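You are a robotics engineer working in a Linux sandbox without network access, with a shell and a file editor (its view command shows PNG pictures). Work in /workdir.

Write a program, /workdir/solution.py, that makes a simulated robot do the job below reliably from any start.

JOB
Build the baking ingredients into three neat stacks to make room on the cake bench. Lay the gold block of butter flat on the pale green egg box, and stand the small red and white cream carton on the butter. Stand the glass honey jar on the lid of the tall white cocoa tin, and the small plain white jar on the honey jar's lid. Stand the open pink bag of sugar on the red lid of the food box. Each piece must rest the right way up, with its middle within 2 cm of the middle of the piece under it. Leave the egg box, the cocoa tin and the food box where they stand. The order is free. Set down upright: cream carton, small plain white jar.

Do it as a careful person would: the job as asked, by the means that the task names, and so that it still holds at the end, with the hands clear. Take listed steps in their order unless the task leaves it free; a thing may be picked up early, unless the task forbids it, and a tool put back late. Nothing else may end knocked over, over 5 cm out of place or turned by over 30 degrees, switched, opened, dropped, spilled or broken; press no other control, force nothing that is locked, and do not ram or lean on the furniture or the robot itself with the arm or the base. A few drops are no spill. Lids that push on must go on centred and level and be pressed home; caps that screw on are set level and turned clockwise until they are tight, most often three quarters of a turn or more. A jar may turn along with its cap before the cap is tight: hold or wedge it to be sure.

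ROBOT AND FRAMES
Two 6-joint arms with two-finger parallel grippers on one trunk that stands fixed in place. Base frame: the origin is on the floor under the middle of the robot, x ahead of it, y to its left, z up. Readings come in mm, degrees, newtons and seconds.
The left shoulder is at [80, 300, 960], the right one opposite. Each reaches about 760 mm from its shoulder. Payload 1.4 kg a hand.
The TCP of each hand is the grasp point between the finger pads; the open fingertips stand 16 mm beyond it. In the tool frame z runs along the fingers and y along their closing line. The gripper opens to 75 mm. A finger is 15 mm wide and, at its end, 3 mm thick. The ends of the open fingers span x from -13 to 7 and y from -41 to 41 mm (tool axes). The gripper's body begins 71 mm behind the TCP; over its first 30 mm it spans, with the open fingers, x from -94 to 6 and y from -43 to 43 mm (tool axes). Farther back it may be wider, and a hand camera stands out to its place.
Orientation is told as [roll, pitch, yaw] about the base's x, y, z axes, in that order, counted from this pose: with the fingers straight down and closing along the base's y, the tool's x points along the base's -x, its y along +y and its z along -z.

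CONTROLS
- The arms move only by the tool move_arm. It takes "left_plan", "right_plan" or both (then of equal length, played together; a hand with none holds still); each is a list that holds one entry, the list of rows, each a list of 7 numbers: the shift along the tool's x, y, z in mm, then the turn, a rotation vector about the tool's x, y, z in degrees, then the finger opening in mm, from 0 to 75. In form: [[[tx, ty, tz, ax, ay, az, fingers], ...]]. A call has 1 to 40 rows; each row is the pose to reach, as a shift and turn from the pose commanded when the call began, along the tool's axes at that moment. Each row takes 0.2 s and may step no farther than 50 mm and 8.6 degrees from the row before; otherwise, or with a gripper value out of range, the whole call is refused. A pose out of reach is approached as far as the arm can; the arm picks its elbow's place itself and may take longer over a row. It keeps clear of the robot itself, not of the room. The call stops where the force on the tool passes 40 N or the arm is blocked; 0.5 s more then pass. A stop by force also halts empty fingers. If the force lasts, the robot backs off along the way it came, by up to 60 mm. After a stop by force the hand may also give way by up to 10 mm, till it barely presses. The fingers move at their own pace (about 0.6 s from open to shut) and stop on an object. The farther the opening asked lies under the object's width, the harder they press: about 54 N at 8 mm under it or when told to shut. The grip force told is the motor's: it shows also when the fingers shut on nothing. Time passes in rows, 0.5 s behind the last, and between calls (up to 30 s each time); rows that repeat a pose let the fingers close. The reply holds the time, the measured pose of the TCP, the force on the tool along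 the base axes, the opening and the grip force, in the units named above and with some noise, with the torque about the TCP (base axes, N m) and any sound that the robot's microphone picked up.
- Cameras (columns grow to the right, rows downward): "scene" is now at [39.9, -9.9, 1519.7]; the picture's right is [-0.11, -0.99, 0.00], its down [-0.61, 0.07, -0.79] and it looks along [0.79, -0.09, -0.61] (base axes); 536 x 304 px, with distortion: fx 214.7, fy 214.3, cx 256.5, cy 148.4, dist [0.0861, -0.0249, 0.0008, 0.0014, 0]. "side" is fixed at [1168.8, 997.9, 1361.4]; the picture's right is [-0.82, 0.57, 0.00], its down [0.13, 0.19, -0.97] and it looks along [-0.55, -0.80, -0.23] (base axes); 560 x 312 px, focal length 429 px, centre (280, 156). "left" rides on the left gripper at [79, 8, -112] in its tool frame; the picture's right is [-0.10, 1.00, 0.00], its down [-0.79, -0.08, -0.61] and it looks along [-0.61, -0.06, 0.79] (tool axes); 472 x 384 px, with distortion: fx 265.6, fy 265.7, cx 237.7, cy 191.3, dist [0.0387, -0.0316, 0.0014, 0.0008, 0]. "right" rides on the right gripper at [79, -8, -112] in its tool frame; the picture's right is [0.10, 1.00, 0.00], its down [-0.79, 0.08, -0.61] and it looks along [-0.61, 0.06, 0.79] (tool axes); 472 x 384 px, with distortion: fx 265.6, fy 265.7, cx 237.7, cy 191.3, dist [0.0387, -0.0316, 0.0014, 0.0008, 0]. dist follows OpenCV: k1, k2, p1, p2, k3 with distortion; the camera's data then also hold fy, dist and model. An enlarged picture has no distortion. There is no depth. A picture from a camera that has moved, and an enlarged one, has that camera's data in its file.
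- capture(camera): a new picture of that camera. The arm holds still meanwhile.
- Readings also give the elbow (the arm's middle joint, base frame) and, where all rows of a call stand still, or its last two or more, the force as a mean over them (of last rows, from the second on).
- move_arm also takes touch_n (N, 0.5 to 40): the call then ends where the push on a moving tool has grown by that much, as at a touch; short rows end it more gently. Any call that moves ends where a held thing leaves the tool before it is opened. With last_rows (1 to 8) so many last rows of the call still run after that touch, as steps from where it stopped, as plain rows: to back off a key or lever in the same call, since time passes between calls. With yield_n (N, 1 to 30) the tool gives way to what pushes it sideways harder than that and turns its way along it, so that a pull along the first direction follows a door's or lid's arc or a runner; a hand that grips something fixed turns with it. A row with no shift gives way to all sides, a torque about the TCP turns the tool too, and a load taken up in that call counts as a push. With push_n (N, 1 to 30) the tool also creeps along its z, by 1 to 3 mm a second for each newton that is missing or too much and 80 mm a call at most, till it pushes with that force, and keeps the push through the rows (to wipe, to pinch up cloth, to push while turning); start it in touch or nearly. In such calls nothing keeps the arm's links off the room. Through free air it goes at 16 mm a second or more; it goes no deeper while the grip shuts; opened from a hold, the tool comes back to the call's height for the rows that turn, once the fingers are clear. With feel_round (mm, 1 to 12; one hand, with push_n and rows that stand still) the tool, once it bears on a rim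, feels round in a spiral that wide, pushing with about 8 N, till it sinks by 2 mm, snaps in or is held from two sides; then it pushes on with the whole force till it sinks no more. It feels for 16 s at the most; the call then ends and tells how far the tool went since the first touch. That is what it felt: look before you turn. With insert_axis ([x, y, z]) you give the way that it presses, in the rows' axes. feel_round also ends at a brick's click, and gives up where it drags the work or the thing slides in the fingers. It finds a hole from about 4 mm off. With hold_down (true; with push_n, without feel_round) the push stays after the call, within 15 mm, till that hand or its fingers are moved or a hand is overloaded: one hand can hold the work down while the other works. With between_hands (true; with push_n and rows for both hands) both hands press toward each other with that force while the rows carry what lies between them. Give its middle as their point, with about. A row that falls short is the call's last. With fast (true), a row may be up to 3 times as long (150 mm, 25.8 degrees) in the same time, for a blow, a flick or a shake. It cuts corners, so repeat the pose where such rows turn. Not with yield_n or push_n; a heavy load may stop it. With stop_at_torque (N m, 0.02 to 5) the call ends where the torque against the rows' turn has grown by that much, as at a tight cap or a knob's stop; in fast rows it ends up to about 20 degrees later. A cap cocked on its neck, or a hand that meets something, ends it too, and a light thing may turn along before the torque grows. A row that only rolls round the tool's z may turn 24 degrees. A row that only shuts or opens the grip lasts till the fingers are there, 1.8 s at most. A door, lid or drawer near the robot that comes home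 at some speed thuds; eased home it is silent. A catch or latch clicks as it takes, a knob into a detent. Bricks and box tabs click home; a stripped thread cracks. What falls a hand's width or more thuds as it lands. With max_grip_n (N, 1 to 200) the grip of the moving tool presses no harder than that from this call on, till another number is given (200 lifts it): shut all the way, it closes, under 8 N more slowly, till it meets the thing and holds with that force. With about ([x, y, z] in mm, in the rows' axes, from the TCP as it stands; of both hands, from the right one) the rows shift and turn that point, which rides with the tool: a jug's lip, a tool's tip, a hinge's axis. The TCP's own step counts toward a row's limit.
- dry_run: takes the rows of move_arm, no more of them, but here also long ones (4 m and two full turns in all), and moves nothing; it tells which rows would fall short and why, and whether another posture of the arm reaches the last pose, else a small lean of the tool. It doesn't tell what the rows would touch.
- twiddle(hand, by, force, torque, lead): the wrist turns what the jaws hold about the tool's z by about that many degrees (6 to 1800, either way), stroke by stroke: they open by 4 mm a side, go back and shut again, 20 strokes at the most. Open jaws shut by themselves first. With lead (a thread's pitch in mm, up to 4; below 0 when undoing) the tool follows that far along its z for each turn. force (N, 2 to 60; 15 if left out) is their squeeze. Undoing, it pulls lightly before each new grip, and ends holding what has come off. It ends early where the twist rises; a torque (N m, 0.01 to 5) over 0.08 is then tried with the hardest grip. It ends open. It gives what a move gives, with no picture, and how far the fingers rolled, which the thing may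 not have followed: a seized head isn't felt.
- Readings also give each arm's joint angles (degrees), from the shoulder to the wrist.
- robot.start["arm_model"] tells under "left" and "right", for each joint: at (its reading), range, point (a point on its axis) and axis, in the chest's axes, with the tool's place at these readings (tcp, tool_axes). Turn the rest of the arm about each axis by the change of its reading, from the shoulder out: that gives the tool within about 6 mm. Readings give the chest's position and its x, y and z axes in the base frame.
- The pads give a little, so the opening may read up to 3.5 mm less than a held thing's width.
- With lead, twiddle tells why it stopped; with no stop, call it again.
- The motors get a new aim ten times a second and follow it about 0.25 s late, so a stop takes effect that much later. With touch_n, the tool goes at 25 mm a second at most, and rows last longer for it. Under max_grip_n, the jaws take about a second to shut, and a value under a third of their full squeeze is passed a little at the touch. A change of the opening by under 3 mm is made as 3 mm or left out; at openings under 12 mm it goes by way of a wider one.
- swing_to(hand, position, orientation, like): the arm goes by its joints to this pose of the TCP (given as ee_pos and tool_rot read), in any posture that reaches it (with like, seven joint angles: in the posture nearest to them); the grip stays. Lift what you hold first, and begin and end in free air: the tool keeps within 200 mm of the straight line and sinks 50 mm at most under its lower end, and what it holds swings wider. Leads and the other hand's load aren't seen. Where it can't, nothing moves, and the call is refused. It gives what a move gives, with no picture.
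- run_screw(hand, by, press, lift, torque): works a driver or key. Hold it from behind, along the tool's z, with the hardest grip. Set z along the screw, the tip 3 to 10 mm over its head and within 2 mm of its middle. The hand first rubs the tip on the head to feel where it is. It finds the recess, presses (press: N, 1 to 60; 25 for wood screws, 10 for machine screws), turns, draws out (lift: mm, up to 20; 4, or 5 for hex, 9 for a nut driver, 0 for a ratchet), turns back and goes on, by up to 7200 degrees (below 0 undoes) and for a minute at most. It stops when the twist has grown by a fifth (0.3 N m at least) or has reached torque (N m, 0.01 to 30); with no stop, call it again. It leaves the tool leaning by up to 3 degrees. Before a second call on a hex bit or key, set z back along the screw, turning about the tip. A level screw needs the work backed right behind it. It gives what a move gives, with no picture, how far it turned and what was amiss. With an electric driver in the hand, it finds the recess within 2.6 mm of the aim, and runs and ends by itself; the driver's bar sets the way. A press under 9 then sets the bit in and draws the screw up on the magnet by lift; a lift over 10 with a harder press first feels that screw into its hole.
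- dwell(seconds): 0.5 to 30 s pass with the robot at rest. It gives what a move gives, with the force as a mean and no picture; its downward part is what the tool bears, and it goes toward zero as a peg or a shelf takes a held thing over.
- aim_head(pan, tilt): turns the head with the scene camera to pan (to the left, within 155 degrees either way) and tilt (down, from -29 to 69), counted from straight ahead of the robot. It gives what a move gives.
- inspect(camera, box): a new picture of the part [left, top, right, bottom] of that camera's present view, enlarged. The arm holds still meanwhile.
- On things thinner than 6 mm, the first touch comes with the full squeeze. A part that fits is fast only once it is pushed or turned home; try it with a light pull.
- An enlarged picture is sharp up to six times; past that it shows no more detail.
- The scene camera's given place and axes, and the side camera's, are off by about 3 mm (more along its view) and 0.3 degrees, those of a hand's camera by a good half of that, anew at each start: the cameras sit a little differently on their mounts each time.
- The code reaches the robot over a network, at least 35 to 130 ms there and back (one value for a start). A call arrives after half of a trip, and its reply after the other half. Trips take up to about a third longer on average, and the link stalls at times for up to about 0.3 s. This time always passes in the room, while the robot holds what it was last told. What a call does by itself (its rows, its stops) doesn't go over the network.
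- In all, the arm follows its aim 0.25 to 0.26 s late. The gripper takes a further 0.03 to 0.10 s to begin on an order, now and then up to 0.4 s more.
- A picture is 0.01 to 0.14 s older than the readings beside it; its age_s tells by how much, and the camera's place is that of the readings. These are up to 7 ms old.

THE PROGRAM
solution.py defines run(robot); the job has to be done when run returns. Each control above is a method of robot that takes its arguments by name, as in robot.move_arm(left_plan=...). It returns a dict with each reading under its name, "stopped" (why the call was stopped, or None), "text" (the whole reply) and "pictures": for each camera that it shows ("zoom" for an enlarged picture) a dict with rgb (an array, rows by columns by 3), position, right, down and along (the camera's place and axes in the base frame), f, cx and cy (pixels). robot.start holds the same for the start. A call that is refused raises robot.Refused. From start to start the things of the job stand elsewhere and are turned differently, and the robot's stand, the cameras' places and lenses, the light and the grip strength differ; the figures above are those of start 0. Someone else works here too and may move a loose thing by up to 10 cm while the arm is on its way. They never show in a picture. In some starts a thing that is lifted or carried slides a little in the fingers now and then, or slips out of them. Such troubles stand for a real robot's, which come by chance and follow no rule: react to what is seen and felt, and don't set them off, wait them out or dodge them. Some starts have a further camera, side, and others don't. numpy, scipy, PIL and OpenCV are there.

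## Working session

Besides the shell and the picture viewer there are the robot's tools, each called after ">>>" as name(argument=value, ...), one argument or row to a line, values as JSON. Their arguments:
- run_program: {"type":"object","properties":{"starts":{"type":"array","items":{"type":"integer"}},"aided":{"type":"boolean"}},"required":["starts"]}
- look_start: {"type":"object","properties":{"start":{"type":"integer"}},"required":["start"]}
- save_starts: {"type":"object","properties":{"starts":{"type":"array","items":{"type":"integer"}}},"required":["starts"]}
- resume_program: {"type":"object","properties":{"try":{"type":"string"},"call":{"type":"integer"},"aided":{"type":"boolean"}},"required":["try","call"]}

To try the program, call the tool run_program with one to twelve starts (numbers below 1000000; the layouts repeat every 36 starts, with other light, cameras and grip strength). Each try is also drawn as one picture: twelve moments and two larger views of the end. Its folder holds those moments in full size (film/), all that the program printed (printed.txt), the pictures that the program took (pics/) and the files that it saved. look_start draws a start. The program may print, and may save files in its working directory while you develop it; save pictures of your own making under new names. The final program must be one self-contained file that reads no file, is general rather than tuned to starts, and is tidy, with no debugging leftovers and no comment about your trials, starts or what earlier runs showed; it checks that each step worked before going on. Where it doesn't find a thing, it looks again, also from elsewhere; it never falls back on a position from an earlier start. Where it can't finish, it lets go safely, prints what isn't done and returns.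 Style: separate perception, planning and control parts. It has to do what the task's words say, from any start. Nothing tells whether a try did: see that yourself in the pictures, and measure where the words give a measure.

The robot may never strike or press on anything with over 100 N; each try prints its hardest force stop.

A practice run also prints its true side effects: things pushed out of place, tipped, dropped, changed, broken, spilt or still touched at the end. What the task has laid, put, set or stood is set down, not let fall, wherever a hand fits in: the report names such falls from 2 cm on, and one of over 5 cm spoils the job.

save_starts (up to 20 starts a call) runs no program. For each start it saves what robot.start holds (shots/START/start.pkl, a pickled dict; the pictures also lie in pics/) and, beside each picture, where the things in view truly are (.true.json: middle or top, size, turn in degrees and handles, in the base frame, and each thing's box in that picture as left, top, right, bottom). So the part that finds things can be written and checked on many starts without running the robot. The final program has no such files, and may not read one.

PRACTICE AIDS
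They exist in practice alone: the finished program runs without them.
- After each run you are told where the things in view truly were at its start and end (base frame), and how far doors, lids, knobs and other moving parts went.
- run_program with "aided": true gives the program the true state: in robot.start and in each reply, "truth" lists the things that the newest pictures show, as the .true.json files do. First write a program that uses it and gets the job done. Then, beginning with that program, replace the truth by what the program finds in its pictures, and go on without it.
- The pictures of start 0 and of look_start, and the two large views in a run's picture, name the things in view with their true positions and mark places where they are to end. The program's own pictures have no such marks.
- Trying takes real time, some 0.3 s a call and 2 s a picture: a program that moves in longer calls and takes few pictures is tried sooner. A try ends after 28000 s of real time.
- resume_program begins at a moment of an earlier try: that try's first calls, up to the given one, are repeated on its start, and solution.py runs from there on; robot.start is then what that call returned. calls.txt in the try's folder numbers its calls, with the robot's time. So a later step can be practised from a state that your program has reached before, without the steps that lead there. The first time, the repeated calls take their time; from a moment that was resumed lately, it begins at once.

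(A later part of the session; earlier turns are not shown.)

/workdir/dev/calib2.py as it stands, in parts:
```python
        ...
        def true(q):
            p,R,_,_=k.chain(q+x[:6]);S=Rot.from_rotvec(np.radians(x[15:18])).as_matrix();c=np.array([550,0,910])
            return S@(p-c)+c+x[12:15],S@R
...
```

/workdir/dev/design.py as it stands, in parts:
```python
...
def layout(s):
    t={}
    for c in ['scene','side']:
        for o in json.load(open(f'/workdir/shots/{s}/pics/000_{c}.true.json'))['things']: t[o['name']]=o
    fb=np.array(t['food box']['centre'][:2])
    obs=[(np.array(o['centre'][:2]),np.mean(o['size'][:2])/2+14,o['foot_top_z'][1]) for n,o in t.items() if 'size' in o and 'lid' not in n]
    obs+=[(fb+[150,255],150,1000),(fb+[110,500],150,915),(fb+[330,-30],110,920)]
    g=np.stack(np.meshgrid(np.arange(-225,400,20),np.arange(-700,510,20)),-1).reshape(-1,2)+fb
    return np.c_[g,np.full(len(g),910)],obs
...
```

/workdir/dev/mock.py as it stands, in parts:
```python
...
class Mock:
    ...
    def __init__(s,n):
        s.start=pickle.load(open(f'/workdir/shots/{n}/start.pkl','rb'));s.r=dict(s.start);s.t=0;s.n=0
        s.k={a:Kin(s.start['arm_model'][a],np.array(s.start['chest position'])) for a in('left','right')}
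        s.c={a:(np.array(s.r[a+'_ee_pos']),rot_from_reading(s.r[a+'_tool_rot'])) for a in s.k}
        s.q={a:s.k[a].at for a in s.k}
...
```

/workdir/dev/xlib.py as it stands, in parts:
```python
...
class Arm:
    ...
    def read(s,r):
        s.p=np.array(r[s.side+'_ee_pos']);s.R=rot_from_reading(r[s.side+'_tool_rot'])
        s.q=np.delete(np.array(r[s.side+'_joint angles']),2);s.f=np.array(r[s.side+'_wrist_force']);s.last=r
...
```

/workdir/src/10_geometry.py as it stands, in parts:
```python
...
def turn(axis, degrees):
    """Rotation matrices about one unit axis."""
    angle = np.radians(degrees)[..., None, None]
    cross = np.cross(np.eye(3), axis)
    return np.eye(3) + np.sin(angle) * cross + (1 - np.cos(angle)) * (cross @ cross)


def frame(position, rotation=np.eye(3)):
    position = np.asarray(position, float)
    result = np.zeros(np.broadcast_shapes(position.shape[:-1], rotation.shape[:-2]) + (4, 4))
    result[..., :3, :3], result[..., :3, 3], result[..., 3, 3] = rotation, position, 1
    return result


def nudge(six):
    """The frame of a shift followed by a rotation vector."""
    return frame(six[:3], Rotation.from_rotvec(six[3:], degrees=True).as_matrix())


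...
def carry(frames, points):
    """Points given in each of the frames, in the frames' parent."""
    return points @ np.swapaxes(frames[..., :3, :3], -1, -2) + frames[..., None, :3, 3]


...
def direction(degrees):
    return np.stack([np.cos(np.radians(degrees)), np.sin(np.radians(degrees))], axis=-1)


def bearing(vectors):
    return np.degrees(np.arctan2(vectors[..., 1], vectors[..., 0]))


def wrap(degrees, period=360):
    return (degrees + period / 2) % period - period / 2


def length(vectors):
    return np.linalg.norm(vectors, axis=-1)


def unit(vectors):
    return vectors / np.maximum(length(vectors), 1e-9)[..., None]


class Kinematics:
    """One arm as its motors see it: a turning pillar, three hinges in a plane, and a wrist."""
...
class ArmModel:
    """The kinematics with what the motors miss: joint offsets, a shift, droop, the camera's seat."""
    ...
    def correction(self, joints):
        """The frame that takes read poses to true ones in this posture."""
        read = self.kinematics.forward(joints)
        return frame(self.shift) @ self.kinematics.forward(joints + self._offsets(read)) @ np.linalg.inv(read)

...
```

View /workdir/tmp/m.png

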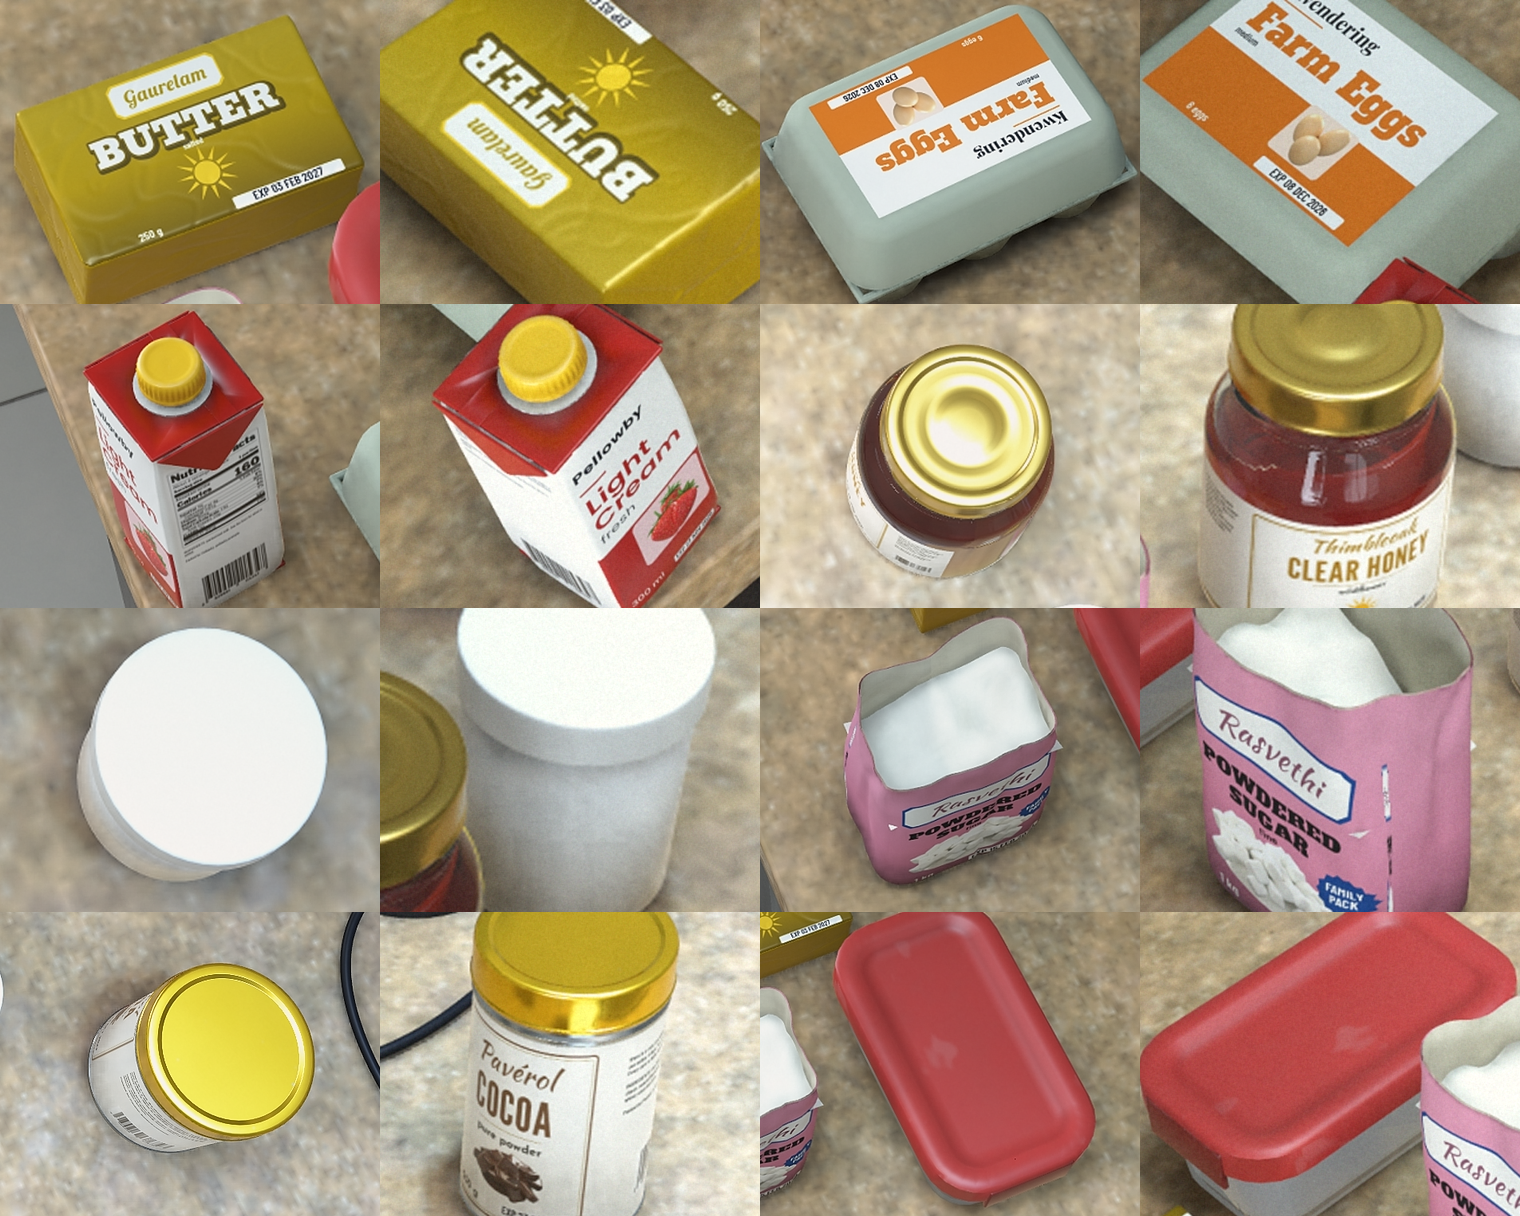

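```bash
cd /workdir; cat > src/20_things.py <<'E'


# ======================================================================================
# The things
# ======================================================================================

COUNTER_Z = 910.0


@dataclass(frozen=True, eq=False)
class Kind:
    """A thing as level outlines from foot to top, and the ways in which it may be held."""

    name: str
    rings: tuple          # (height, half length, half width, corner radius, colour up to the next ring)
    symmetry: float       # the turn after which it looks the same; 0 if round
    label: tuple = ()     # half length and half width of a label on top
    weight: float = 0.0   # newtons, roughly
    squeeze: float = 0.0  # newtons
    grip_heights: tuple = ()
    grip_backs: tuple = (0,)

    @property
    def outlines(self):
        return np.array([ring[:4] for ring in self.rings], float)

    @property
    def height(self):
        return self.rings[-1][0]

    @property
    def footprint(self):
        return self.outlines[np.argmax(self.outlines[:, 2]), 1:]

    def width_at(self, height):
        return 2 * np.interp(height, self.outlines[:, 0], self.outlines[:, 2])


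def round_rings(*rings):
    return tuple((height, radius, radius, radius, colour) for height, radius, colour in rings)


BUTTER = Kind("butter", ((0, 50, 31, 2, "gold"), (40, 50, 31, 2, "gold")), 180,
              weight=2.5, squeeze=30, grip_heights=(22,), grip_backs=(0, 10, 20))
EGG_BOX = Kind("egg box", ((0, 62, 38, 18, None), (35, 72, 47, 10, None), (35.1, 78, 53, 1, "green"),
                           (37, 78, 53, 1, "green"), (37.1, 75, 50, 12, "green"), (64, 70, 45, 14, "green"),
                           (70, 63, 38, 10, "green")), 180, label=(54, 34))
CARTON = Kind("cream carton", ((0, 28.5, 28.5, 2, "print"), (124, 28.5, 28.5, 2, "red"),
                               (124.1, 13.5, 13.5, 13.5, "gold"), (136, 13.5, 13.5, 13.5, "gold")), 90,
              weight=3.2, squeeze=35, grip_heights=(70, 85, 100))
COCOA_TIN = Kind("cocoa tin", round_rings((0, 39, "white"), (111, 39, "gold"), (111.1, 41, "gold"),
                                          (129, 41, "gold")), 0)
HONEY_JAR = Kind("honey jar", round_rings((0, 33, "amber"), (5, 35, "print"), (55, 35, "amber"), (70, 35, "amber"),
                                          (85, 28, "gold"), (85.1, 30, "gold"), (99, 30, "gold")), 0,
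                 weight=4.5, squeeze=50, grip_heights=(91,))
SMALL_JAR = Kind("small jar", round_rings((0, 26, "white"), (57, 26, "white"), (57.1, 28, "white"),
                                          (70, 28, "white")), 0,
                 weight=1.0, squeeze=35, grip_heights=(34, 61))
FOOD_BOX = Kind("food box", ((0, 74, 38, 15, None), (51, 80, 44, 18, "red"), (51.1, 85, 49, 24, "red"),
                             (64, 85, 49, 24, "red"), (68, 81, 45, 20, "red")), 180)
SUGAR = Kind("bag of sugar", ((0, 42, 28, 10, "pink"), (15, 45, 32, 12, "pink"), (90, 45, 32, 12, "pink"),
                              (134, 44, 29, 14, "white")), 180,
             weight=6.0, squeeze=50, grip_heights=(70, 80, 90), grip_backs=(0, 10, 18))

KINDS = (FOOD_BOX, EGG_BOX, CARTON, SUGAR, BUTTER, COCOA_TIN, HONEY_JAR, SMALL_JAR)
RESTS_ON = {SUGAR: FOOD_BOX, BUTTER: EGG_BOX, CARTON: BUTTER, HONEY_JAR: COCOA_TIN, SMALL_JAR: HONEY_JAR}


def outline_distance(points, half_length, half_width, corner):
    """Signed distance from a rectangle with rounded corners."""
    u = np.abs(points[..., 0]) - half_length + corner
    v = np.abs(points[..., 1]) - half_width + corner
    return np.hypot(np.maximum(u, 0), np.maximum(v, 0)) + np.minimum(np.maximum(u, v), 0) - corner


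def outline_points(half_length, half_width, corner, per_side=5, per_corner=9):
    """Points round a rectangle with rounded corners, anticlockwise."""
    signs = np.array([[1, 1], [-1, 1], [-1, -1], [1, -1]])
    centres = signs * [half_length - corner + 0.01, half_width - corner + 0.01]
    arcs = [centre + corner * direction(90 * i + np.linspace(0, 90, per_corner)) for i, centre in enumerate(centres)]
    sides = [np.linspace(arcs[i][-1], arcs[(i + 1) % 4][0], per_side + 1)[1:-1] for i in range(4)]
    return np.concatenate([part for pair in zip(arcs, sides) for part in pair])


@dataclass(frozen=True, eq=False)
class Thing:
    """A thing and the frame of the middle of its foot."""

    kind: Kind
    pose: np.ndarray

    @staticmethod
    def standing(kind, xy, yaw, foot=COUNTER_Z):
        return Thing(kind, frame([xy[0], xy[1], foot], turn(Z, yaw)))

    @property
    def xy(self):
        return self.pose[:2, 3]

    @property
    def yaw(self):
        return float(bearing(self.pose[:2, 0]))

    @property
    def foot(self):
        return self.pose[2, 3]

    @property
    def top(self):
        return self.foot + self.kind.height

    def local(self, points):
        return (points - self.pose[:3, 3]) @ self.pose[:3, :3]

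    def contains(self, points, depth):
        points = self.local(points)
        height, outlines = points[..., 2], self.kind.outlines
        sizes = (np.interp(height, outlines[:, 0], outlines[:, i]) for i in (1, 2, 3))
        return (outline_distance(points, *sizes) < -depth) & (height > depth) & (height < self.kind.height - depth)

    def distance(self, points):
        """Distance from the upright prism round the thing."""
        points = self.local(points)
        beside = outline_distance(points, *self.kind.footprint)
        beyond = np.abs(points[..., 2] - self.kind.height / 2) - self.kind.height / 2
        return np.hypot(np.maximum(beside, 0), np.maximum(beyond, 0)) + np.minimum(np.maximum(beside, beyond), 0)


@dataclass
class Bench:
    """What is known of the counter: its front edge as x = edge[0] + edge[1] * y, and the things on it."""

    edge: np.ndarray
    things: dict = field(default_factory=dict)

    def depth(self, points):
        """How far behind the front edge."""
        return points[..., 0] - self.edge[0] - self.edge[1] * points[..., 1]

    def others(self, *kinds):
        return [thing for kind, thing in self.things.items() if kind not in kinds]

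    def with_thing(self, thing):
        return Bench(self.edge, {**self.things, thing.kind: thing})

    def off_centre(self, kind):
        """How far a piece is from the middle of what it belongs on; infinite if it is not on it."""
        piece, support = self.things.get(kind), self.things.get(RESTS_ON[kind])
        if piece is None or support is None or abs(piece.foot - support.top) > 8:
            return np.inf
        return length(piece.xy - support.xy)
E
cat > src/30_pictures.py <<'E'


# ======================================================================================
# Perception: pictures
# ======================================================================================

@dataclass
class Picture:
    """A picture without distortion and the frame of the camera that took it."""

    rgb: np.ndarray
    pose: np.ndarray
    focal: float
    centre: np.ndarray
    valid: np.ndarray

    @staticmethod
    def of(data):
        rgb = np.ascontiguousarray(data["rgb"])
        valid = np.full(rgb.shape[:2], 255, np.uint8)
        focal, centre = data["f"], np.array([data["cx"], data["cy"]]) - 0.5
        if "dist" in data:
            lens = np.array([[focal, 0, centre[0]], [0, data["fy"], centre[1]], [0, 0, 1]])
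            ideal = np.array([[focal, 0, centre[0]], [0, focal, centre[1]], [0, 0, 1]])
            rgb, valid = (cv2.undistort(image, lens, np.array(data["dist"]), None, ideal) for image in (rgb, valid))
        axes = Rotation.from_matrix(np.array([data["right"], data["down"], data["along"]]).T).as_matrix()
        return Picture(rgb, frame(data["position"], axes), focal, centre, valid == 255)

    @property
    def eye(self):
        return self.pose[:3, 3]

    def project(self, points):
        """Pixels of points; those behind the camera land far outside."""
        local = (points - self.eye) @ self.pose[:3, :3]
        pixels = self.focal * local[..., :2] / np.maximum(local[..., 2:], 1.0) + self.centre
        return np.where(local[..., 2:] > 1.0, np.clip(pixels, -1e4, 1e4), -1e4)

    def rays(self, pixels):
        """Lines of sight in the camera's own axes."""
        return np.concatenate([(pixels - self.centre) / self.focal, np.ones(pixels.shape[:-1] + (1,))], -1)

    def sees(self, pixels):
        return sample(self.valid.astype(np.float32), pixels) > 0.99


def sample(image, pixels):
    """The image at these pixels, zero outside it."""
    flat = pixels.reshape(-1, 2).astype(np.float32)
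    padded = np.pad(flat, ((0, 1024 - len(flat) % 1024), (0, 0))).reshape(-1, 1024, 2)
    values = cv2.remap(image, padded, None, cv2.INTER_LINEAR)
    return values.reshape((-1,) + image.shape[2:])[:len(flat)].reshape(pixels.shape[:-1] + image.shape[2:])


def blur(image, sigma):
    return cv2.GaussianBlur(image, (0, 0), sigma)


def on_plane(pose, rays, height=COUNTER_Z):
    """Where a camera's lines of sight meet a level plane."""
    rays = rays @ pose[:3, :3].T
    return pose[:3, 3] + rays * (height - pose[2, 3]) / np.minimum(rays[..., 2:], -1e-3)


def grid(xs, ys, z):
    x, y = np.meshgrid(xs, ys, indexing="ij")
    return np.stack([x, y, np.full(x.shape, z)], -1)


def stitch(tiles):
    """Join enlarged parts of one camera's view into one picture."""
    focal = np.median([tile.focal for tile in tiles])
    corners = np.array([tile.rays(np.array([[0, 0], tile.valid.shape[::-1]]))[:, :2] for tile in tiles]) * focal
    low, high = corners[:, 0].min(0), corners[:, 1].max(0)
    size = tuple(int(n) for n in np.ceil(high - low))
    total = np.zeros(size[::-1] + (4,), np.float32)
    for tile in tiles:
        scale = focal / tile.focal
        shift = -low - scale * tile.centre
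        rows, columns = (np.minimum(np.arange(n), np.arange(n)[::-1]) for n in tile.valid.shape)
        weight = np.outer(rows, columns).astype(np.float32)[..., None]
        layer = np.concatenate([tile.rgb * weight, weight], -1)
        total += cv2.warpAffine(layer, np.array([[scale, 0, shift[0]], [0, scale, shift[1]]]), size)
    rgb = np.clip(total[..., :3] / np.maximum(total[..., 3:], 1e-3) + 0.5, 0, 255).astype(np.uint8)
    return Picture(rgb, tiles[0].pose, focal, -low, total[..., 3] > 50)
E
cat > src/50_calib.py <<'E'


# ======================================================================================
# Perception: where the hands truly are, from the grain of the counter
# ======================================================================================

class Grain:
    """The counter's speckled top as the scene camera sees it, to place the hand cameras by."""

    STEP, PATCH = 1.25, 16
    POINTS = grid(np.arange(330, 1000, STEP), np.arange(-720, 560, STEP), COUNTER_Z)

    def __init__(self, picture):
        self.picture = picture
        self.map, _ = self._from_above(picture)

    def _from_above(self, picture):
        pixels = picture.project(self.POINTS)
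        grey = sample(cv2.cvtColor(picture.rgb, cv2.COLOR_RGB2GRAY).astype(np.float32), pixels)
        seen = picture.sees(pixels).astype(np.float32)
        fine, coarse = (blur(grey * seen, sigma) / np.maximum(blur(seen, sigma), 1e-3) for sigma in (1.0, 5.5))
        return np.clip(fine - coarse, -25, 25) * seen, seen > 0

    def match(self, picture, search):
        """Pairs of lines of sight, the scene camera's and this picture's, to the same specks."""
        view, seen = self._from_above(picture)
        half, reach = self.PATCH, int(search / self.STEP)
        usable = cv2.erode(seen.astype(np.uint8), np.ones((2 * half + 1,) * 2), borderValue=0) > 0
        usable &= length(self.POINTS - picture.eye) < 2.8 * (picture.eye[2] - COUNTER_Z)
        here, there = [], []
        for i, j in np.argwhere(usable[::half, ::half]) * half:
            top, left = max(i - half - reach, 0), max(j - half - reach, 0)
            score = cv2.matchTemplate(self.map[top:i + half + reach + 1, left:j + half + reach + 1],
                                      view[i - half:i + half + 1, j - half:j + half + 1], cv2.TM_CCOEFF_NORMED)
            row, column = np.unravel_index(np.argmax(score), score.shape)
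            if score[row, column] > 0.45 and 0 < row < score.shape[0] - 1 and 0 < column < score.shape[1] - 1:
                fraction = [peak_offset(score[row - 1:row + 2, column]), peak_offset(score[row, column - 1:column + 2])]
                here.append(self.POINTS[i, j])
                there.append(self.POINTS[top + row + half, left + column + half] + self.STEP * np.r_[fraction, 0])
        if len(here) < 12:
            return np.zeros((2, 0, 3))
        here, there = np.array(here), np.array(there)
        _, agree = cv2.findHomography(here[:, :2], there[:, :2], cv2.RANSAC, 1.5 + search / 50)
        agree = np.zeros(len(here), bool) if agree is None else agree.ravel() > 0
        return np.array([camera.rays(camera.project(points[agree]))
                         for camera, points in ((self.picture, there), (picture, here))])


def peak_offset(three):
    return 0.5 * (three[0] - three[2]) / min(three[0] - 2 * three[1] + three[2], -1e-6)


@dataclass
class Sighting:
    """A hand camera's picture of the counter, placed as the motors read it."""

    side: str
    joints: np.ndarray
    picture: Picture
    pairs: np.ndarray = None


class Calibration:
    """Fits the errors of both arms and of the scene camera so that all cameras agree on the counter."""

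    SCENE_SPREAD = np.array([3.0, 3.0, 7.0, 0.3, 0.3, 0.3])
    ENOUGH_PAIRS = 20

    def __init__(self, kinematics, scene_picture):
        self.kinematics = kinematics
        self.grain = Grain(scene_picture)
        self.sightings = []
        self.errors = np.zeros(6 + 2 * len(ArmModel.SPREAD))

    @property
    def scene_seat(self):
        return nudge(self.errors[:6])

    def arm_model(self, side, errors=None):
        errors = self.errors if errors is None else errors
        return ArmModel(self.kinematics[side], np.split(errors[6:], 2)[list(SIDES).index(side)])

    def good_sightings(self, side):
        return sum(s.side == side and s.pairs.shape[1] >= self.ENOUGH_PAIRS for s in self.sightings)

    def add(self, sighting):
        searches = (25, 6) if self.good_sightings(sighting.side) else (65, 15, 6)
        self.sightings.append(sighting)
        for search in searches:
            self._match(sighting, search)
            self._fit()

    def polish(self):
        for sighting in self.sightings:
            self._match(sighting, 8)
        self._fit()

    def _camera(self, sighting, errors):
        model = self.arm_model(sighting.side, errors)
        return model.correction(sighting.joints) @ sighting.picture.pose @ model.camera_seat

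    def _match(self, sighting, search):
        sighting.pairs = self.grain.match(replace(sighting.picture, pose=self._camera(sighting, self.errors)), search)

    def _misfits(self, sighting, errors):
        """In pixels of the hand camera."""
        specks = on_plane(self.grain.picture.pose @ nudge(errors[:6]), sighting.pairs[0])
        local = carry(np.linalg.inv(self._camera(sighting, errors)), specks)
        return sighting.picture.focal * (local[:, :2] / local[:, 2:] - sighting.pairs[1, :, :2])

    def _fit(self):
        spread = np.concatenate([self.SCENE_SPREAD, ArmModel.SPREAD, ArmModel.SPREAD])
        used = [s for s in self.sightings if s.pairs.shape[1] >= self.ENOUGH_PAIRS]

        def residuals(errors):
            parts = [errors / spread]
            for sighting in used:
                misfits = self._misfits(sighting, errors)
                softened = misfits / (1 + (length(misfits)[:, None] / 3) ** 2) ** 0.25
                parts.append(softened.ravel() * min(1.0, np.sqrt(40 / len(misfits))))
            return np.concatenate(parts)

        self.errors = least_squares(residuals, self.errors, x_scale=spread, max_nfev=12, xtol=1e-3).x
E
cat > dev/build.py <<'E'
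import glob
def text(): return ''.join(open(f).read() for f in sorted(glob.glob('/workdir/src/[0-9]*.py')))
def build():
    t=text(); open('/workdir/dev/core.py','w').write(t); return t
if __name__=='__main__': build()
E
cat > dev/tcal.py <<'E'
import sys,pickle,time; sys.path.insert(0,'/workdir/dev')
import build; build.build()
from core import *
np.set_printoptions(linewidth=200,suppress=True,precision=2)
for run in sys.argv[1:]:
    d=pickle.load(open(f'/workdir/runs/{run}/data.pkl','rb'));st=d['start']
    chest=frame(st['chest position'],np.array(st['chest axes']).T)
    K={s:Kinematics(st['arm_model'][s],chest) for s in SIDES}
    t=time.time();pano=stitch([Picture.of(p) for p in d['tiles']]);print(pano.rgb.shape);cal=Calibration(K,pano)
    for h in d['hand'][:24]:
        cal.add(Sighting(h['side'],h['q'],Picture.of(h['pic'])));s=cal.sightings[-1]
        print(h['side'][0],s.pairs.shape[1],'%.2f'%(cal._misfits(s,cal.errors).std() if s.pairs.shape[1] else 0),end=' | ')
    cal.polish();print('\n',cal.errors[:6],'\n',cal.errors[6:22],'\n',cal.errors[22:],time.time()-t)
E
timeout 500 python3 dev/tcal.py 006_start5 006_start8
```

```text
(1625, 2120, 3)
l 132 0.14 | r 258 0.21 | l 58 0.26 | r 214 0.20 | l 179 0.32 | r 118 0.23 | l 152 0.16 | r 135 0.29 | l 53 0.44 | r 13 0.33 | l 53 0.26 | r 0 0.00 | l 0 0.00 | r 0 0.00 | l 61 0.27 | r 31 0.24 | l 0 0.00 | r 0 0.00 | l 0 0.00 | r 0 0.00 | l 0 0.00 | r 247 0.22 | l 0 0.00 | r 55 0.29 | 
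 [ 0.77 -2.11 -8.   -0.24 -0.1   0.14] 
 [ -0.16   0.11   0.23  -3.18  -0.92   1.68 -20.87   1.58   7.49  -1.35  -2.09   0.76  -0.02  -0.14  -0.08   0.23] 
 [ -0.01   0.26  -0.76  -2.15   0.45  -0.22 -21.02  -6.67   3.29  -0.33  -0.8    0.98   0.2   -0.12  -0.08  -0.03] 52.96156859397888
(1024, 2144, 3)
l 137 0.17 | r 250 0.22 | l 67 0.29 | r 304 0.26 | l 181 0.28 | r 395 0.20 | l 165 0.24 | r 382 0.15 | l 281 0.30 | r 286 0.23 | l 77 0.29 | r 365 0.22 | l 141 0.22 | r 128 0.35 | l 48 0.40 | r 0 0.00 | l 0 0.00 | r 117 0.23 | l 0 0.00 | r 30 0.41 | l 0 0.00 | r 10 1.04 | l 0 0.00 | r 0 0.00 | 
 [ 0.69  0.02 -9.17  0.22 -0.04 -0.11] 
 [ 0.11 -0.15  0.46 -0.6   0.22 -2.15 -5.18  2.7   3.58  1.13 -1.27  4.21 -0.1  -0.09 -0.09  0.06] 
 [-0.3  -0.01  0.16  4.57 -0.53 -1.42 15.63  1.46 -1.2   2.07 -0.73 -0.5   0.07 -0.1  -0.18  0.21] 64.28584933280945
```

```bash
cd /workdir; cat > src/42_outline.py <<'E'


# ======================================================================================
# Perception: fitting a thing's outline to pictures
# ======================================================================================

class Surface:
    """A kind's surface as bands of small faces."""

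    def __init__(self, kind):
        rings = [np.pad(outline_points(*ring[1:4]), ((0, 0), (0, 1)), constant_values=ring[0]) for ring in kind.rings]
        self.corners = np.array([rings[0] * Z] + rings + [rings[-1] * Z])
        self.along = np.roll(self.corners, -1, axis=1) - self.corners
        self.middles = self.corners + self.along / 2
        self.centres = (self.middles[:-1] + self.middles[1:]) / 2
        self.areas = np.cross(self.along[:-1] + self.along[1:], np.diff(self.middles, axis=0)) / 2
        self.colours = [None] + [ring[4] for ring in kind.rings]
        self.label = kind.label

    def edges(self, eye):
        """Pieces of the edges that face an eye: middle, span, a point inside, the colour inside."""
        facing = np.sum(self.areas * (eye - self.centres), axis=-1) > 0
        pieces = []
        for band, colour in enumerate(self.colours):
            if colour is None:
                continue
            for ring, other in ((band, band - 1), (band + 1, band + 1)):
                if other == len(self.colours):
                    continue
                stands_out = self.colours[other] != colour and colour != "print"
                for j in np.flatnonzero(facing[band] & (stands_out | ~facing[other])):
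                    pieces.append((self.middles[ring, j], self.along[ring, j], self.centres[band, j], colour))
            for j in np.flatnonzero(facing[band] != np.roll(facing[band], 1)):
                foot, span = self.corners[band, j], self.corners[band + 1, j] - self.corners[band, j]
                count = int(length(span) / 7)
                for point in foot + span * (np.arange(count)[:, None] + 0.5) / max(count, 1):
                    pieces.append((point, span / count, point * Z, colour))
        if self.label and facing[-1].all():
            rim = np.pad(outline_points(*self.label, 0.1, 10, 2), ((0, 0), (0, 1)), constant_values=self.corners[-1, 0, 2])
            for a, b in zip(rim, np.roll(rim, -1, axis=0)):
                pieces.append(((a + b) / 2, b - a, a * [2, 2, 1], self.colours[-1]))
        pieces = [piece for piece in pieces if length(piece[1]) > 1]
        middles, spans, insides, colours = zip(*pieces)
        return np.array(middles), np.array(spans), np.array(insides), np.array([COLOURS.index(c) for c in colours])


SURFACES = {kind: Surface(kind) for kind in KINDS}


def hidden(points, eye, things):
    """Which points lie behind one of the things."""
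    steps = np.r_[2:20:2, 20:330:8][:, None, None]
    sight = points + unit(eye - points) * np.minimum(steps, length(eye - points)[:, None])
    result = np.zeros(len(points), bool)
    for thing in things:
        result |= thing.contains(sight, 0.7).any(axis=0)
    return result


def edge_profiles(thing, view, others, reach):
    """The thing's visible edge points, and how well each shift across the edge suits the picture."""
    picture = view.picture
    middles, spans, insides, colours = SURFACES[thing.kind].edges(thing.local(picture.eye))
    points, ends, insides = (carry(thing.pose, p) for p in (middles, middles + spans / 2, insides))
    pixels = picture.project(points)
    half = picture.project(ends) - pixels
    outward = unit(half[:, ::-1] * [1, -1])
    outward *= np.sign(np.sum(outward * (pixels - picture.project(insides)), axis=-1))[:, None]
    scale = picture.focal / length(thing.pose[:3, 3] + Z * thing.kind.height / 2 - picture.eye)
    keep = picture.sees(pixels) & (length(half) < 100) & ~hidden(points, picture.eye, [thing] + others)

    step = max(0.5, 0.35 * scale)
    shifts = step * np.arange(-int(reach * scale / step) - 8, int(reach * scale / step) + 9)
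    lines = (pixels[keep, None, None] + outward[keep, None, None] * shifts[:, None, None]
             + half[keep, None, None] * np.array([-0.6, 0, 0.6])[:, None])
    tint = sample(view.tint, lines).mean(axis=2)
    contrast = length(np.roll(tint, -2, axis=1) - np.roll(tint, 2, axis=1))
    own = np.take_along_axis(sample(view.colours, lines).mean(axis=2), colours[keep, None, None], -1)[..., 0]
    inner, outer = (sum(np.roll(own, way * n, axis=1) for n in (3, 5)) / 2 for way in (1, -1))
    profiles = contrast / (contrast + 25) * (0.25 + 0.25 * inner + np.clip(inner - outer, 0, 1))
    profiles *= picture.sees(lines[:, :, 1])
    profiles[:, :5] = profiles[:, -5:] = 0
    return points[keep], outward[keep] / step, profiles.astype(np.float32), 2 * length(half[keep]) / scale, step / scale


def fit_outline(thing, views, others, motions, spans, pivot=None):
    """Move a thing by up to `spans` of each motion to where its edges suit the views best.

    Gives the moved thing, the mean match of its edges, and their visible length.
    """
    motions, spans = np.array(motions, float), np.array(spans, float)
    trials = np.array(list(itertools.product(np.linspace(-1, 1, 13), repeat=len(spans))))
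    quality = seen = 0.0
    for shrink in (1, 3.5, 12):
        centre = thing.pose[:3, 3] if pivot is None else pivot
        moves = trials * spans / shrink
        reach = 1.6 * spans.max() / shrink + 1
        scores, seen = np.zeros(len(moves)), 0.0
        for view in views:
            points, outward, profiles, weights, resolution = edge_profiles(thing, view, others, reach)
            if len(points) == 0:
                continue
            moved = points + motions[:, None, :3] + np.cross(np.radians(motions[:, None, 3:]), points - centre)
            rates = np.sum((view.picture.project(moved) - view.picture.project(points)) * outward, axis=-1)
            slack = int(spans.max() / shrink / 12 / resolution)
            profiles = cv2.dilate(profiles, np.ones((1, 2 * slack + 1)))
            columns = moves @ rates + profiles.shape[1] // 2
            scores += sample(profiles, np.stack([columns, np.broadcast_to(np.arange(len(points)), columns.shape)], -1)) @ weights
            seen += weights.sum()
        if seen == 0:
            return thing, 0.0, 0.0
        best = np.argmax(scores / seen - 1e-3 * length(trials))
        thing = Thing(thing.kind, frame(centre) @ nudge(moves[best] @ motions) @ frame(-centre) @ thing.pose)
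        quality = scores[best] / seen
    return thing, quality, seen


def fit_standing(thing, views, others, span):
    """Fit place and turn of a thing that stands on its foot."""
    count = 3 if thing.kind.symmetry else 2
    return fit_outline(thing, views, others, np.eye(6)[[0, 1, 5]][:count], [span] * count)
E
cat > src/40_colour.py <<'E'


COLOURS = ("red", "gold", "pink", "green", "white", "amber", "print")


class View:
    def __init__(self, picture):
        self.picture = picture
        self.tint = blur(cv2.cvtColor(picture.rgb.astype(np.float32) / 255, cv2.COLOR_RGB2Lab), 0.7) * np.float32([1, 1.5, 1.5])
        self.colours = np.zeros(picture.rgb.shape[:2] + (len(COLOURS),), np.float32)
E
cat > dev/util.py <<'E'
import sys,pickle,time,json,glob,os; sys.path.insert(0,'/workdir/dev')
import build; build.build()
from core import *
np.set_printoptions(linewidth=200,suppress=True,precision=2)
NAMES={'butter pack':BUTTER,'egg box':EGG_BOX,'light cream carton':CARTON,'honey jar':HONEY_JAR,'small jar':SMALL_JAR,'bag of sugar':SUGAR,'cocoa tin':COCOA_TIN,'food box':FOOD_BOX}
def true_things(truth):
    out={}
    for o in truth:
        if o['name'] in NAMES:
            k=NAMES[o['name']];out[k]=Thing.standing(k,o['centre'][:2],o['yaw'],o['foot_top_z'][0])
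        if o['name']=='lid' and o['size'][0]>160 and FOOD_BOX not in out: out[FOOD_BOX]=Thing.standing(FOOD_BOX,o['centre'][:2],o['yaw'])
        if o['name']=='jar lid' and SMALL_JAR not in out: out[SMALL_JAR]=Thing.standing(SMALL_JAR,o['centre'][:2],o['yaw'],o['foot_top_z'][1]-70)
    return out
def shot(n):
    st=pickle.load(open(f'/workdir/shots/{n}/start.pkl','rb'));tr=[]
    for c in('scene','side'):
        f=f'/workdir/shots/{n}/pics/000_{c}.true.json'
        if os.path.exists(f): tr+=json.load(open(f))['things']
    return st,true_things(tr)
def draw(pic,things,scale=1,col=(0,255,0),im=None):
    if im is None: im=cv2.resize(pic.rgb[...,::-1],None,fx=scale,fy=scale,interpolation=cv2.INTER_CUBIC)
    for t in things:
        m,s,_,_=SURFACES[t.kind].edges(t.local(pic.eye));P=carry(t.pose,m);k=~hidden(P,pic.eye,list(things))
        for a,b in zip(pic.project(carry(t.pose,m-s/3))[k],pic.project(carry(t.pose,m+s/3))[k]):
            if max(abs(a).max(),abs(b).max())<5000: cv2.line(im,tuple(np.round(((a+.5)*scale-.5)*16).astype(int).tolist()),tuple(np.round(((b+.5)*scale-.5)*16).astype(int).tolist()),col,1,cv2.LINE_AA,4)
    return im
def tile(ims,cols,out='/workdir/tmp/m.png'):
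    h=max(i.shape[0] for i in ims);w=max(i.shape[1] for i in ims);M=np.zeros(((len(ims)+cols-1)//cols*h,cols*w,3),np.uint8)
    for k,i in enumerate(ims): r,c=divmod(k,cols);M[r*h:r*h+i.shape[0],c*w:c*w+i.shape[1]]=i
    cv2.imwrite(out,M)
E
cat > dev/tshape.py <<'E'
from util import *
st,out=pickle.load(open('/workdir/runs/007_start21/data.pkl','rb'));T=true_things(st['truth']);ims=[]
for (n,c),p in out.items():
    k=NAMES[n];pic=Picture.of(p);t0=time.time()
    t,q,seen=fit_standing(T[k],[View(pic)],[v for v in T.values() if v.kind!=k],12)
    print(n,c,t.xy-T[k].xy,'%.1f q %.2f seen %d  %.2fs'%(wrap(t.yaw-T[k].yaw),q,seen,time.time()-t0))
    im=draw(pic,[t]);w=im.shape[1];ims.append(im[:304,w//2-190:w//2+190])
tile(ims,4)
E
cd dev; timeout 100 python3 tshape.py
```

```text
butter pack scene [-1.43 -4.57] 0.0 q 0.10 seen 302  0.16s
butter pack side [-1.26 -0.33] -1.0 q 0.11 seen 221  0.02s
egg box scene [-3.6  -2.52] -0.6 q 0.07 seen 851  0.04s
egg box side [-3.26 -0.52] -0.2 q 0.07 seen 724  0.03s
light cream carton scene [-3.1  -5.45] -8.8 q 0.10 seen 573  0.04s
light cream carton side [ 0.64 -0.86] -8.4 q 0.11 seen 559  0.04s
honey jar scene [-1.1 -1.6] 0.0 q 0.09 seen 506  0.03s
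honey jar side [ 2.57 -3.71] 0.0 q 0.12 seen 385  0.03s
small jar scene [-0.4  -1.76] 0.0 q 0.11 seen 286  0.02s
small jar side [  8.   -11.43] 0.0 q 0.07 seen 237  0.02s
bag of sugar scene [-1.43 -1.43] 0.6 q 0.09 seen 639  0.06s
bag of sugar side [ 2.86 -4.29] 2.6 q 0.08 seen 502  0.05s
cocoa tin scene [-2.   -1.43] 0.0 q 0.12 seen 487  0.02s
cocoa tin side [ 2. -2.] 0.0 q 0.11 seen 396  0.02s
food box scene [-2.    1.14] 0.0 q 0.13 seen 438  0.02s
food box side [ 2.57 -3.43] 0.6 q 0.12 seen 367  0.02s
```

View /workdir/tmp/m.png

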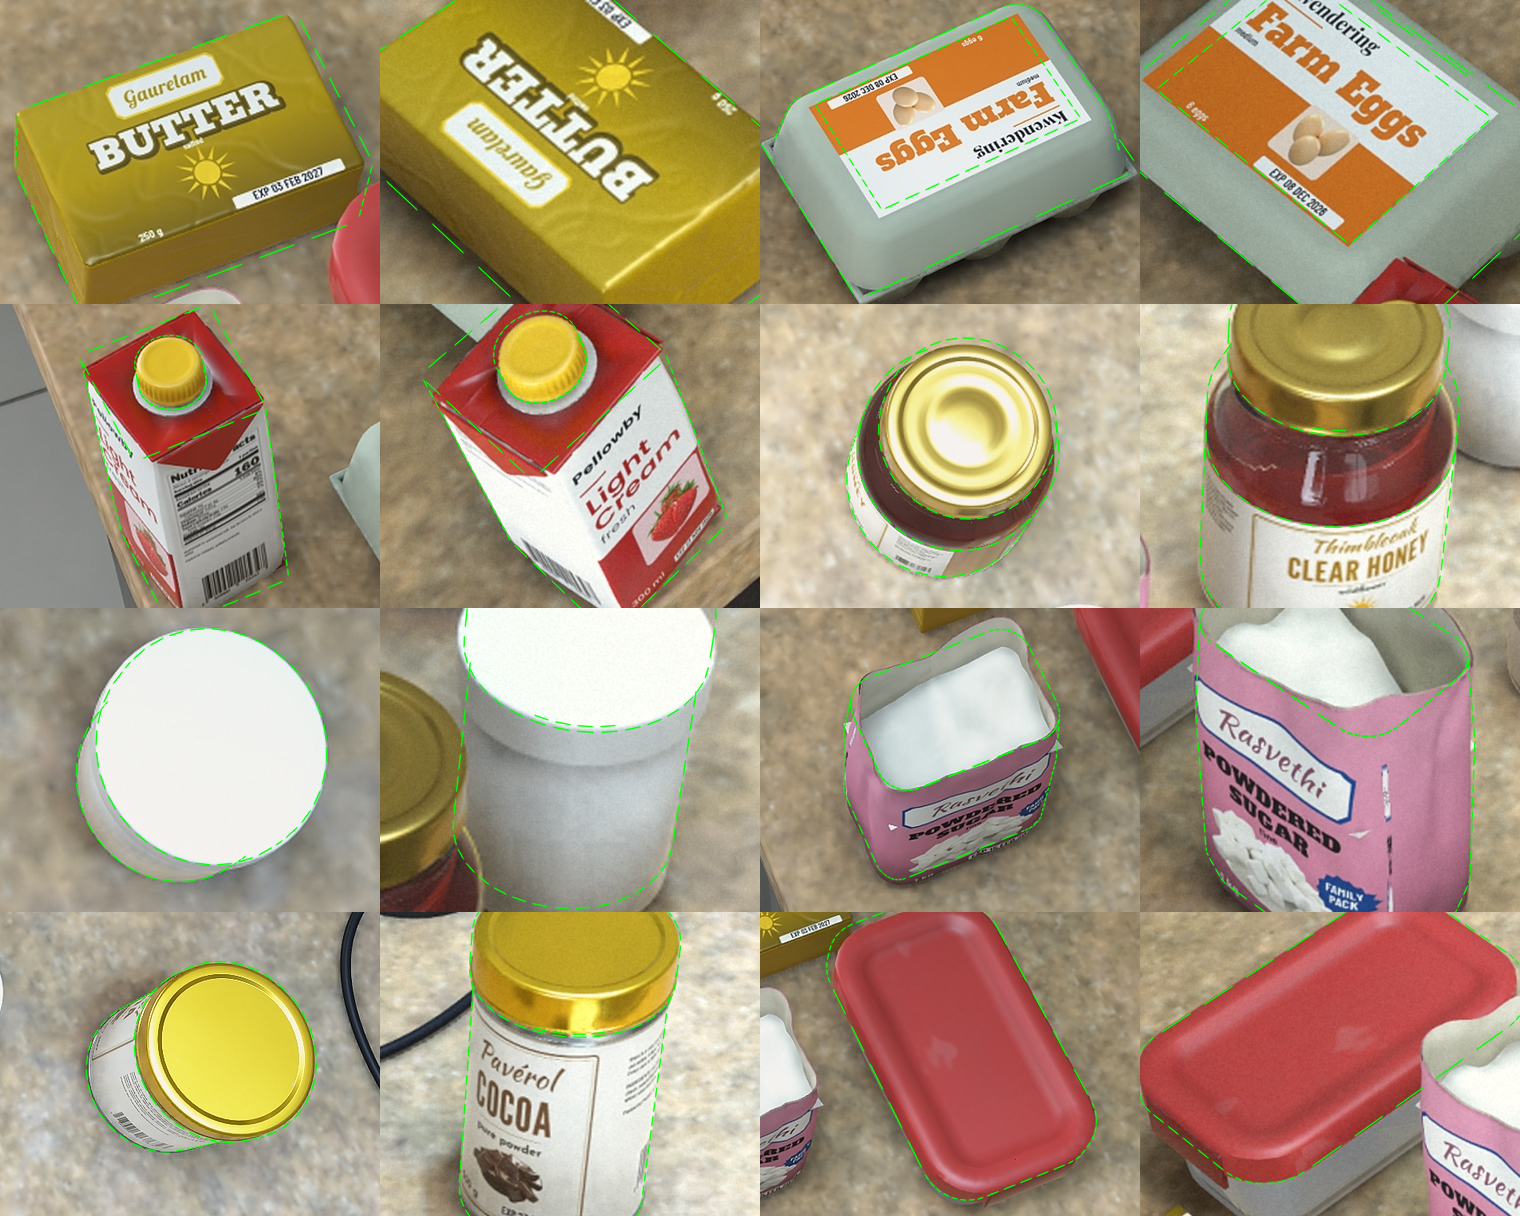

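```bash
cd /workdir/dev; cat > tcol.py <<'E'
from util import *
rng=np.random.default_rng(0)
data={}
def add(pic,T,tag):
    G=grid(np.arange(480,760,9),np.arange(-450,350,9),910).reshape(-1,3)
    G=G[~hidden(G,pic.eye,list(T.values()))]
    G=G[np.min([t.distance(G) for t in T.values()],0)>12]
    px=pic.project(G);px=px[pic.sees(px)]
    if len(px)<50: return
    c=sample(pic.rgb,px).astype(float);c=c[(c[:,0]>c[:,2]+5)&(c.max(1)>60)]
    if len(c)<30: return
    un=c[c.max(1)<250]
    ref=np.median(un,0);print(tag,ref,np.log(ref[[0,2]]/ref[1]),'sat %.2f'%(1-len(un)/len(c)))
    data.setdefault('counter',[]).append((c[rng.choice(len(c),150)],ref))
    for t in T.values():
        S=SURFACES[t.kind]
        for b,col in enumerate(S.colours):
            if col is None: continue
            w=np.maximum(np.sum(S.areas[b]*unit(t.local(pic.eye)-S.centres[b]),-1),0)
            if w.sum()<300: continue
            j=rng.choice(len(w),60,p=w/w.sum());a=rng.uniform(.25,.75,(60,1))
            P=carry(t.pose,S.middles[b,j]*a+S.middles[b+1,j]*(1-a));P=P[~hidden(P,pic.eye,list(T.values()))]
            px=pic.project(P);px=px[pic.sees(px)]
            if len(px): data.setdefault(t.kind.name+' '+col,[]).append((sample(pic.rgb,px).astype(float),ref))
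for n in range(24):
    st,T=shot(n)
    for c in('scene','side'): add(Picture.of(st['pictures'][c]),T,f'{n}{c}')
ims=[]
for k,v in data.items():
    im=np.full((300,300,3),60,np.uint8)
    for a in np.arange(-2,2.1,.5):
        x=int((a+.6)*110);cv2.line(im,(x,0),(x,300),(90,90,90) if a else (150,150,150));y=int((.7-a)*110);cv2.line(im,(0,y),(300,y),(90,90,90) if a else (150,150,150))
    for c,ref in v:
        l=np.log((c+12));r=np.log(ref+12)
        u=l[:,0]-l[:,1];w=l[:,2]-l[:,1]
        for a,b,cc in zip(u,w,c): cv2.circle(im,(int((a+.6)*110),int((.7-b)*110)),1,tuple(int(x) for x in cc[::-1]),-1)
    cv2.putText(im,k,(3,292),0,.45,(255,255,255));ims.append(im)
tile(ims,5)
E
timeout 200 python3 tcol.py | awk 'NR%3==0'
```

```text
1scene [196. 182. 154.] [ 0.07 -0.17] sat 0.00
2side [241. 223. 204.] [ 0.08 -0.09] sat 0.54
4scene [152. 135. 110.] [ 0.12 -0.2 ] sat 0.00
5side [151. 125.  95.] [ 0.19 -0.27] sat 0.00
7scene [168. 152. 125.] [ 0.1 -0.2] sat 0.00
8side [206.  184.5 153. ] [ 0.11 -0.19] sat 0.01
10scene [195.5 183.  157. ] [ 0.07 -0.15] sat 0.11
11side [157. 141. 117.] [ 0.11 -0.19] sat 0.00
13scene [181. 159. 128.] [ 0.13 -0.22] sat 0.00
14side [182. 157. 130.] [ 0.15 -0.19] sat 0.00
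16scene [225. 204. 167.] [ 0.1 -0.2] sat 0.26
17side [213. 185. 149.] [ 0.14 -0.22] sat 0.28
19scene [209. 189. 166.] [ 0.1  -0.13] sat 0.14
20side [198. 182. 160.] [ 0.08 -0.13] sat 0.05
22scene [159.  150.5 136. ] [ 0.05 -0.1 ] sat 0.00
23side [170. 146. 116.] [ 0.15 -0.23] sat 0.08
```

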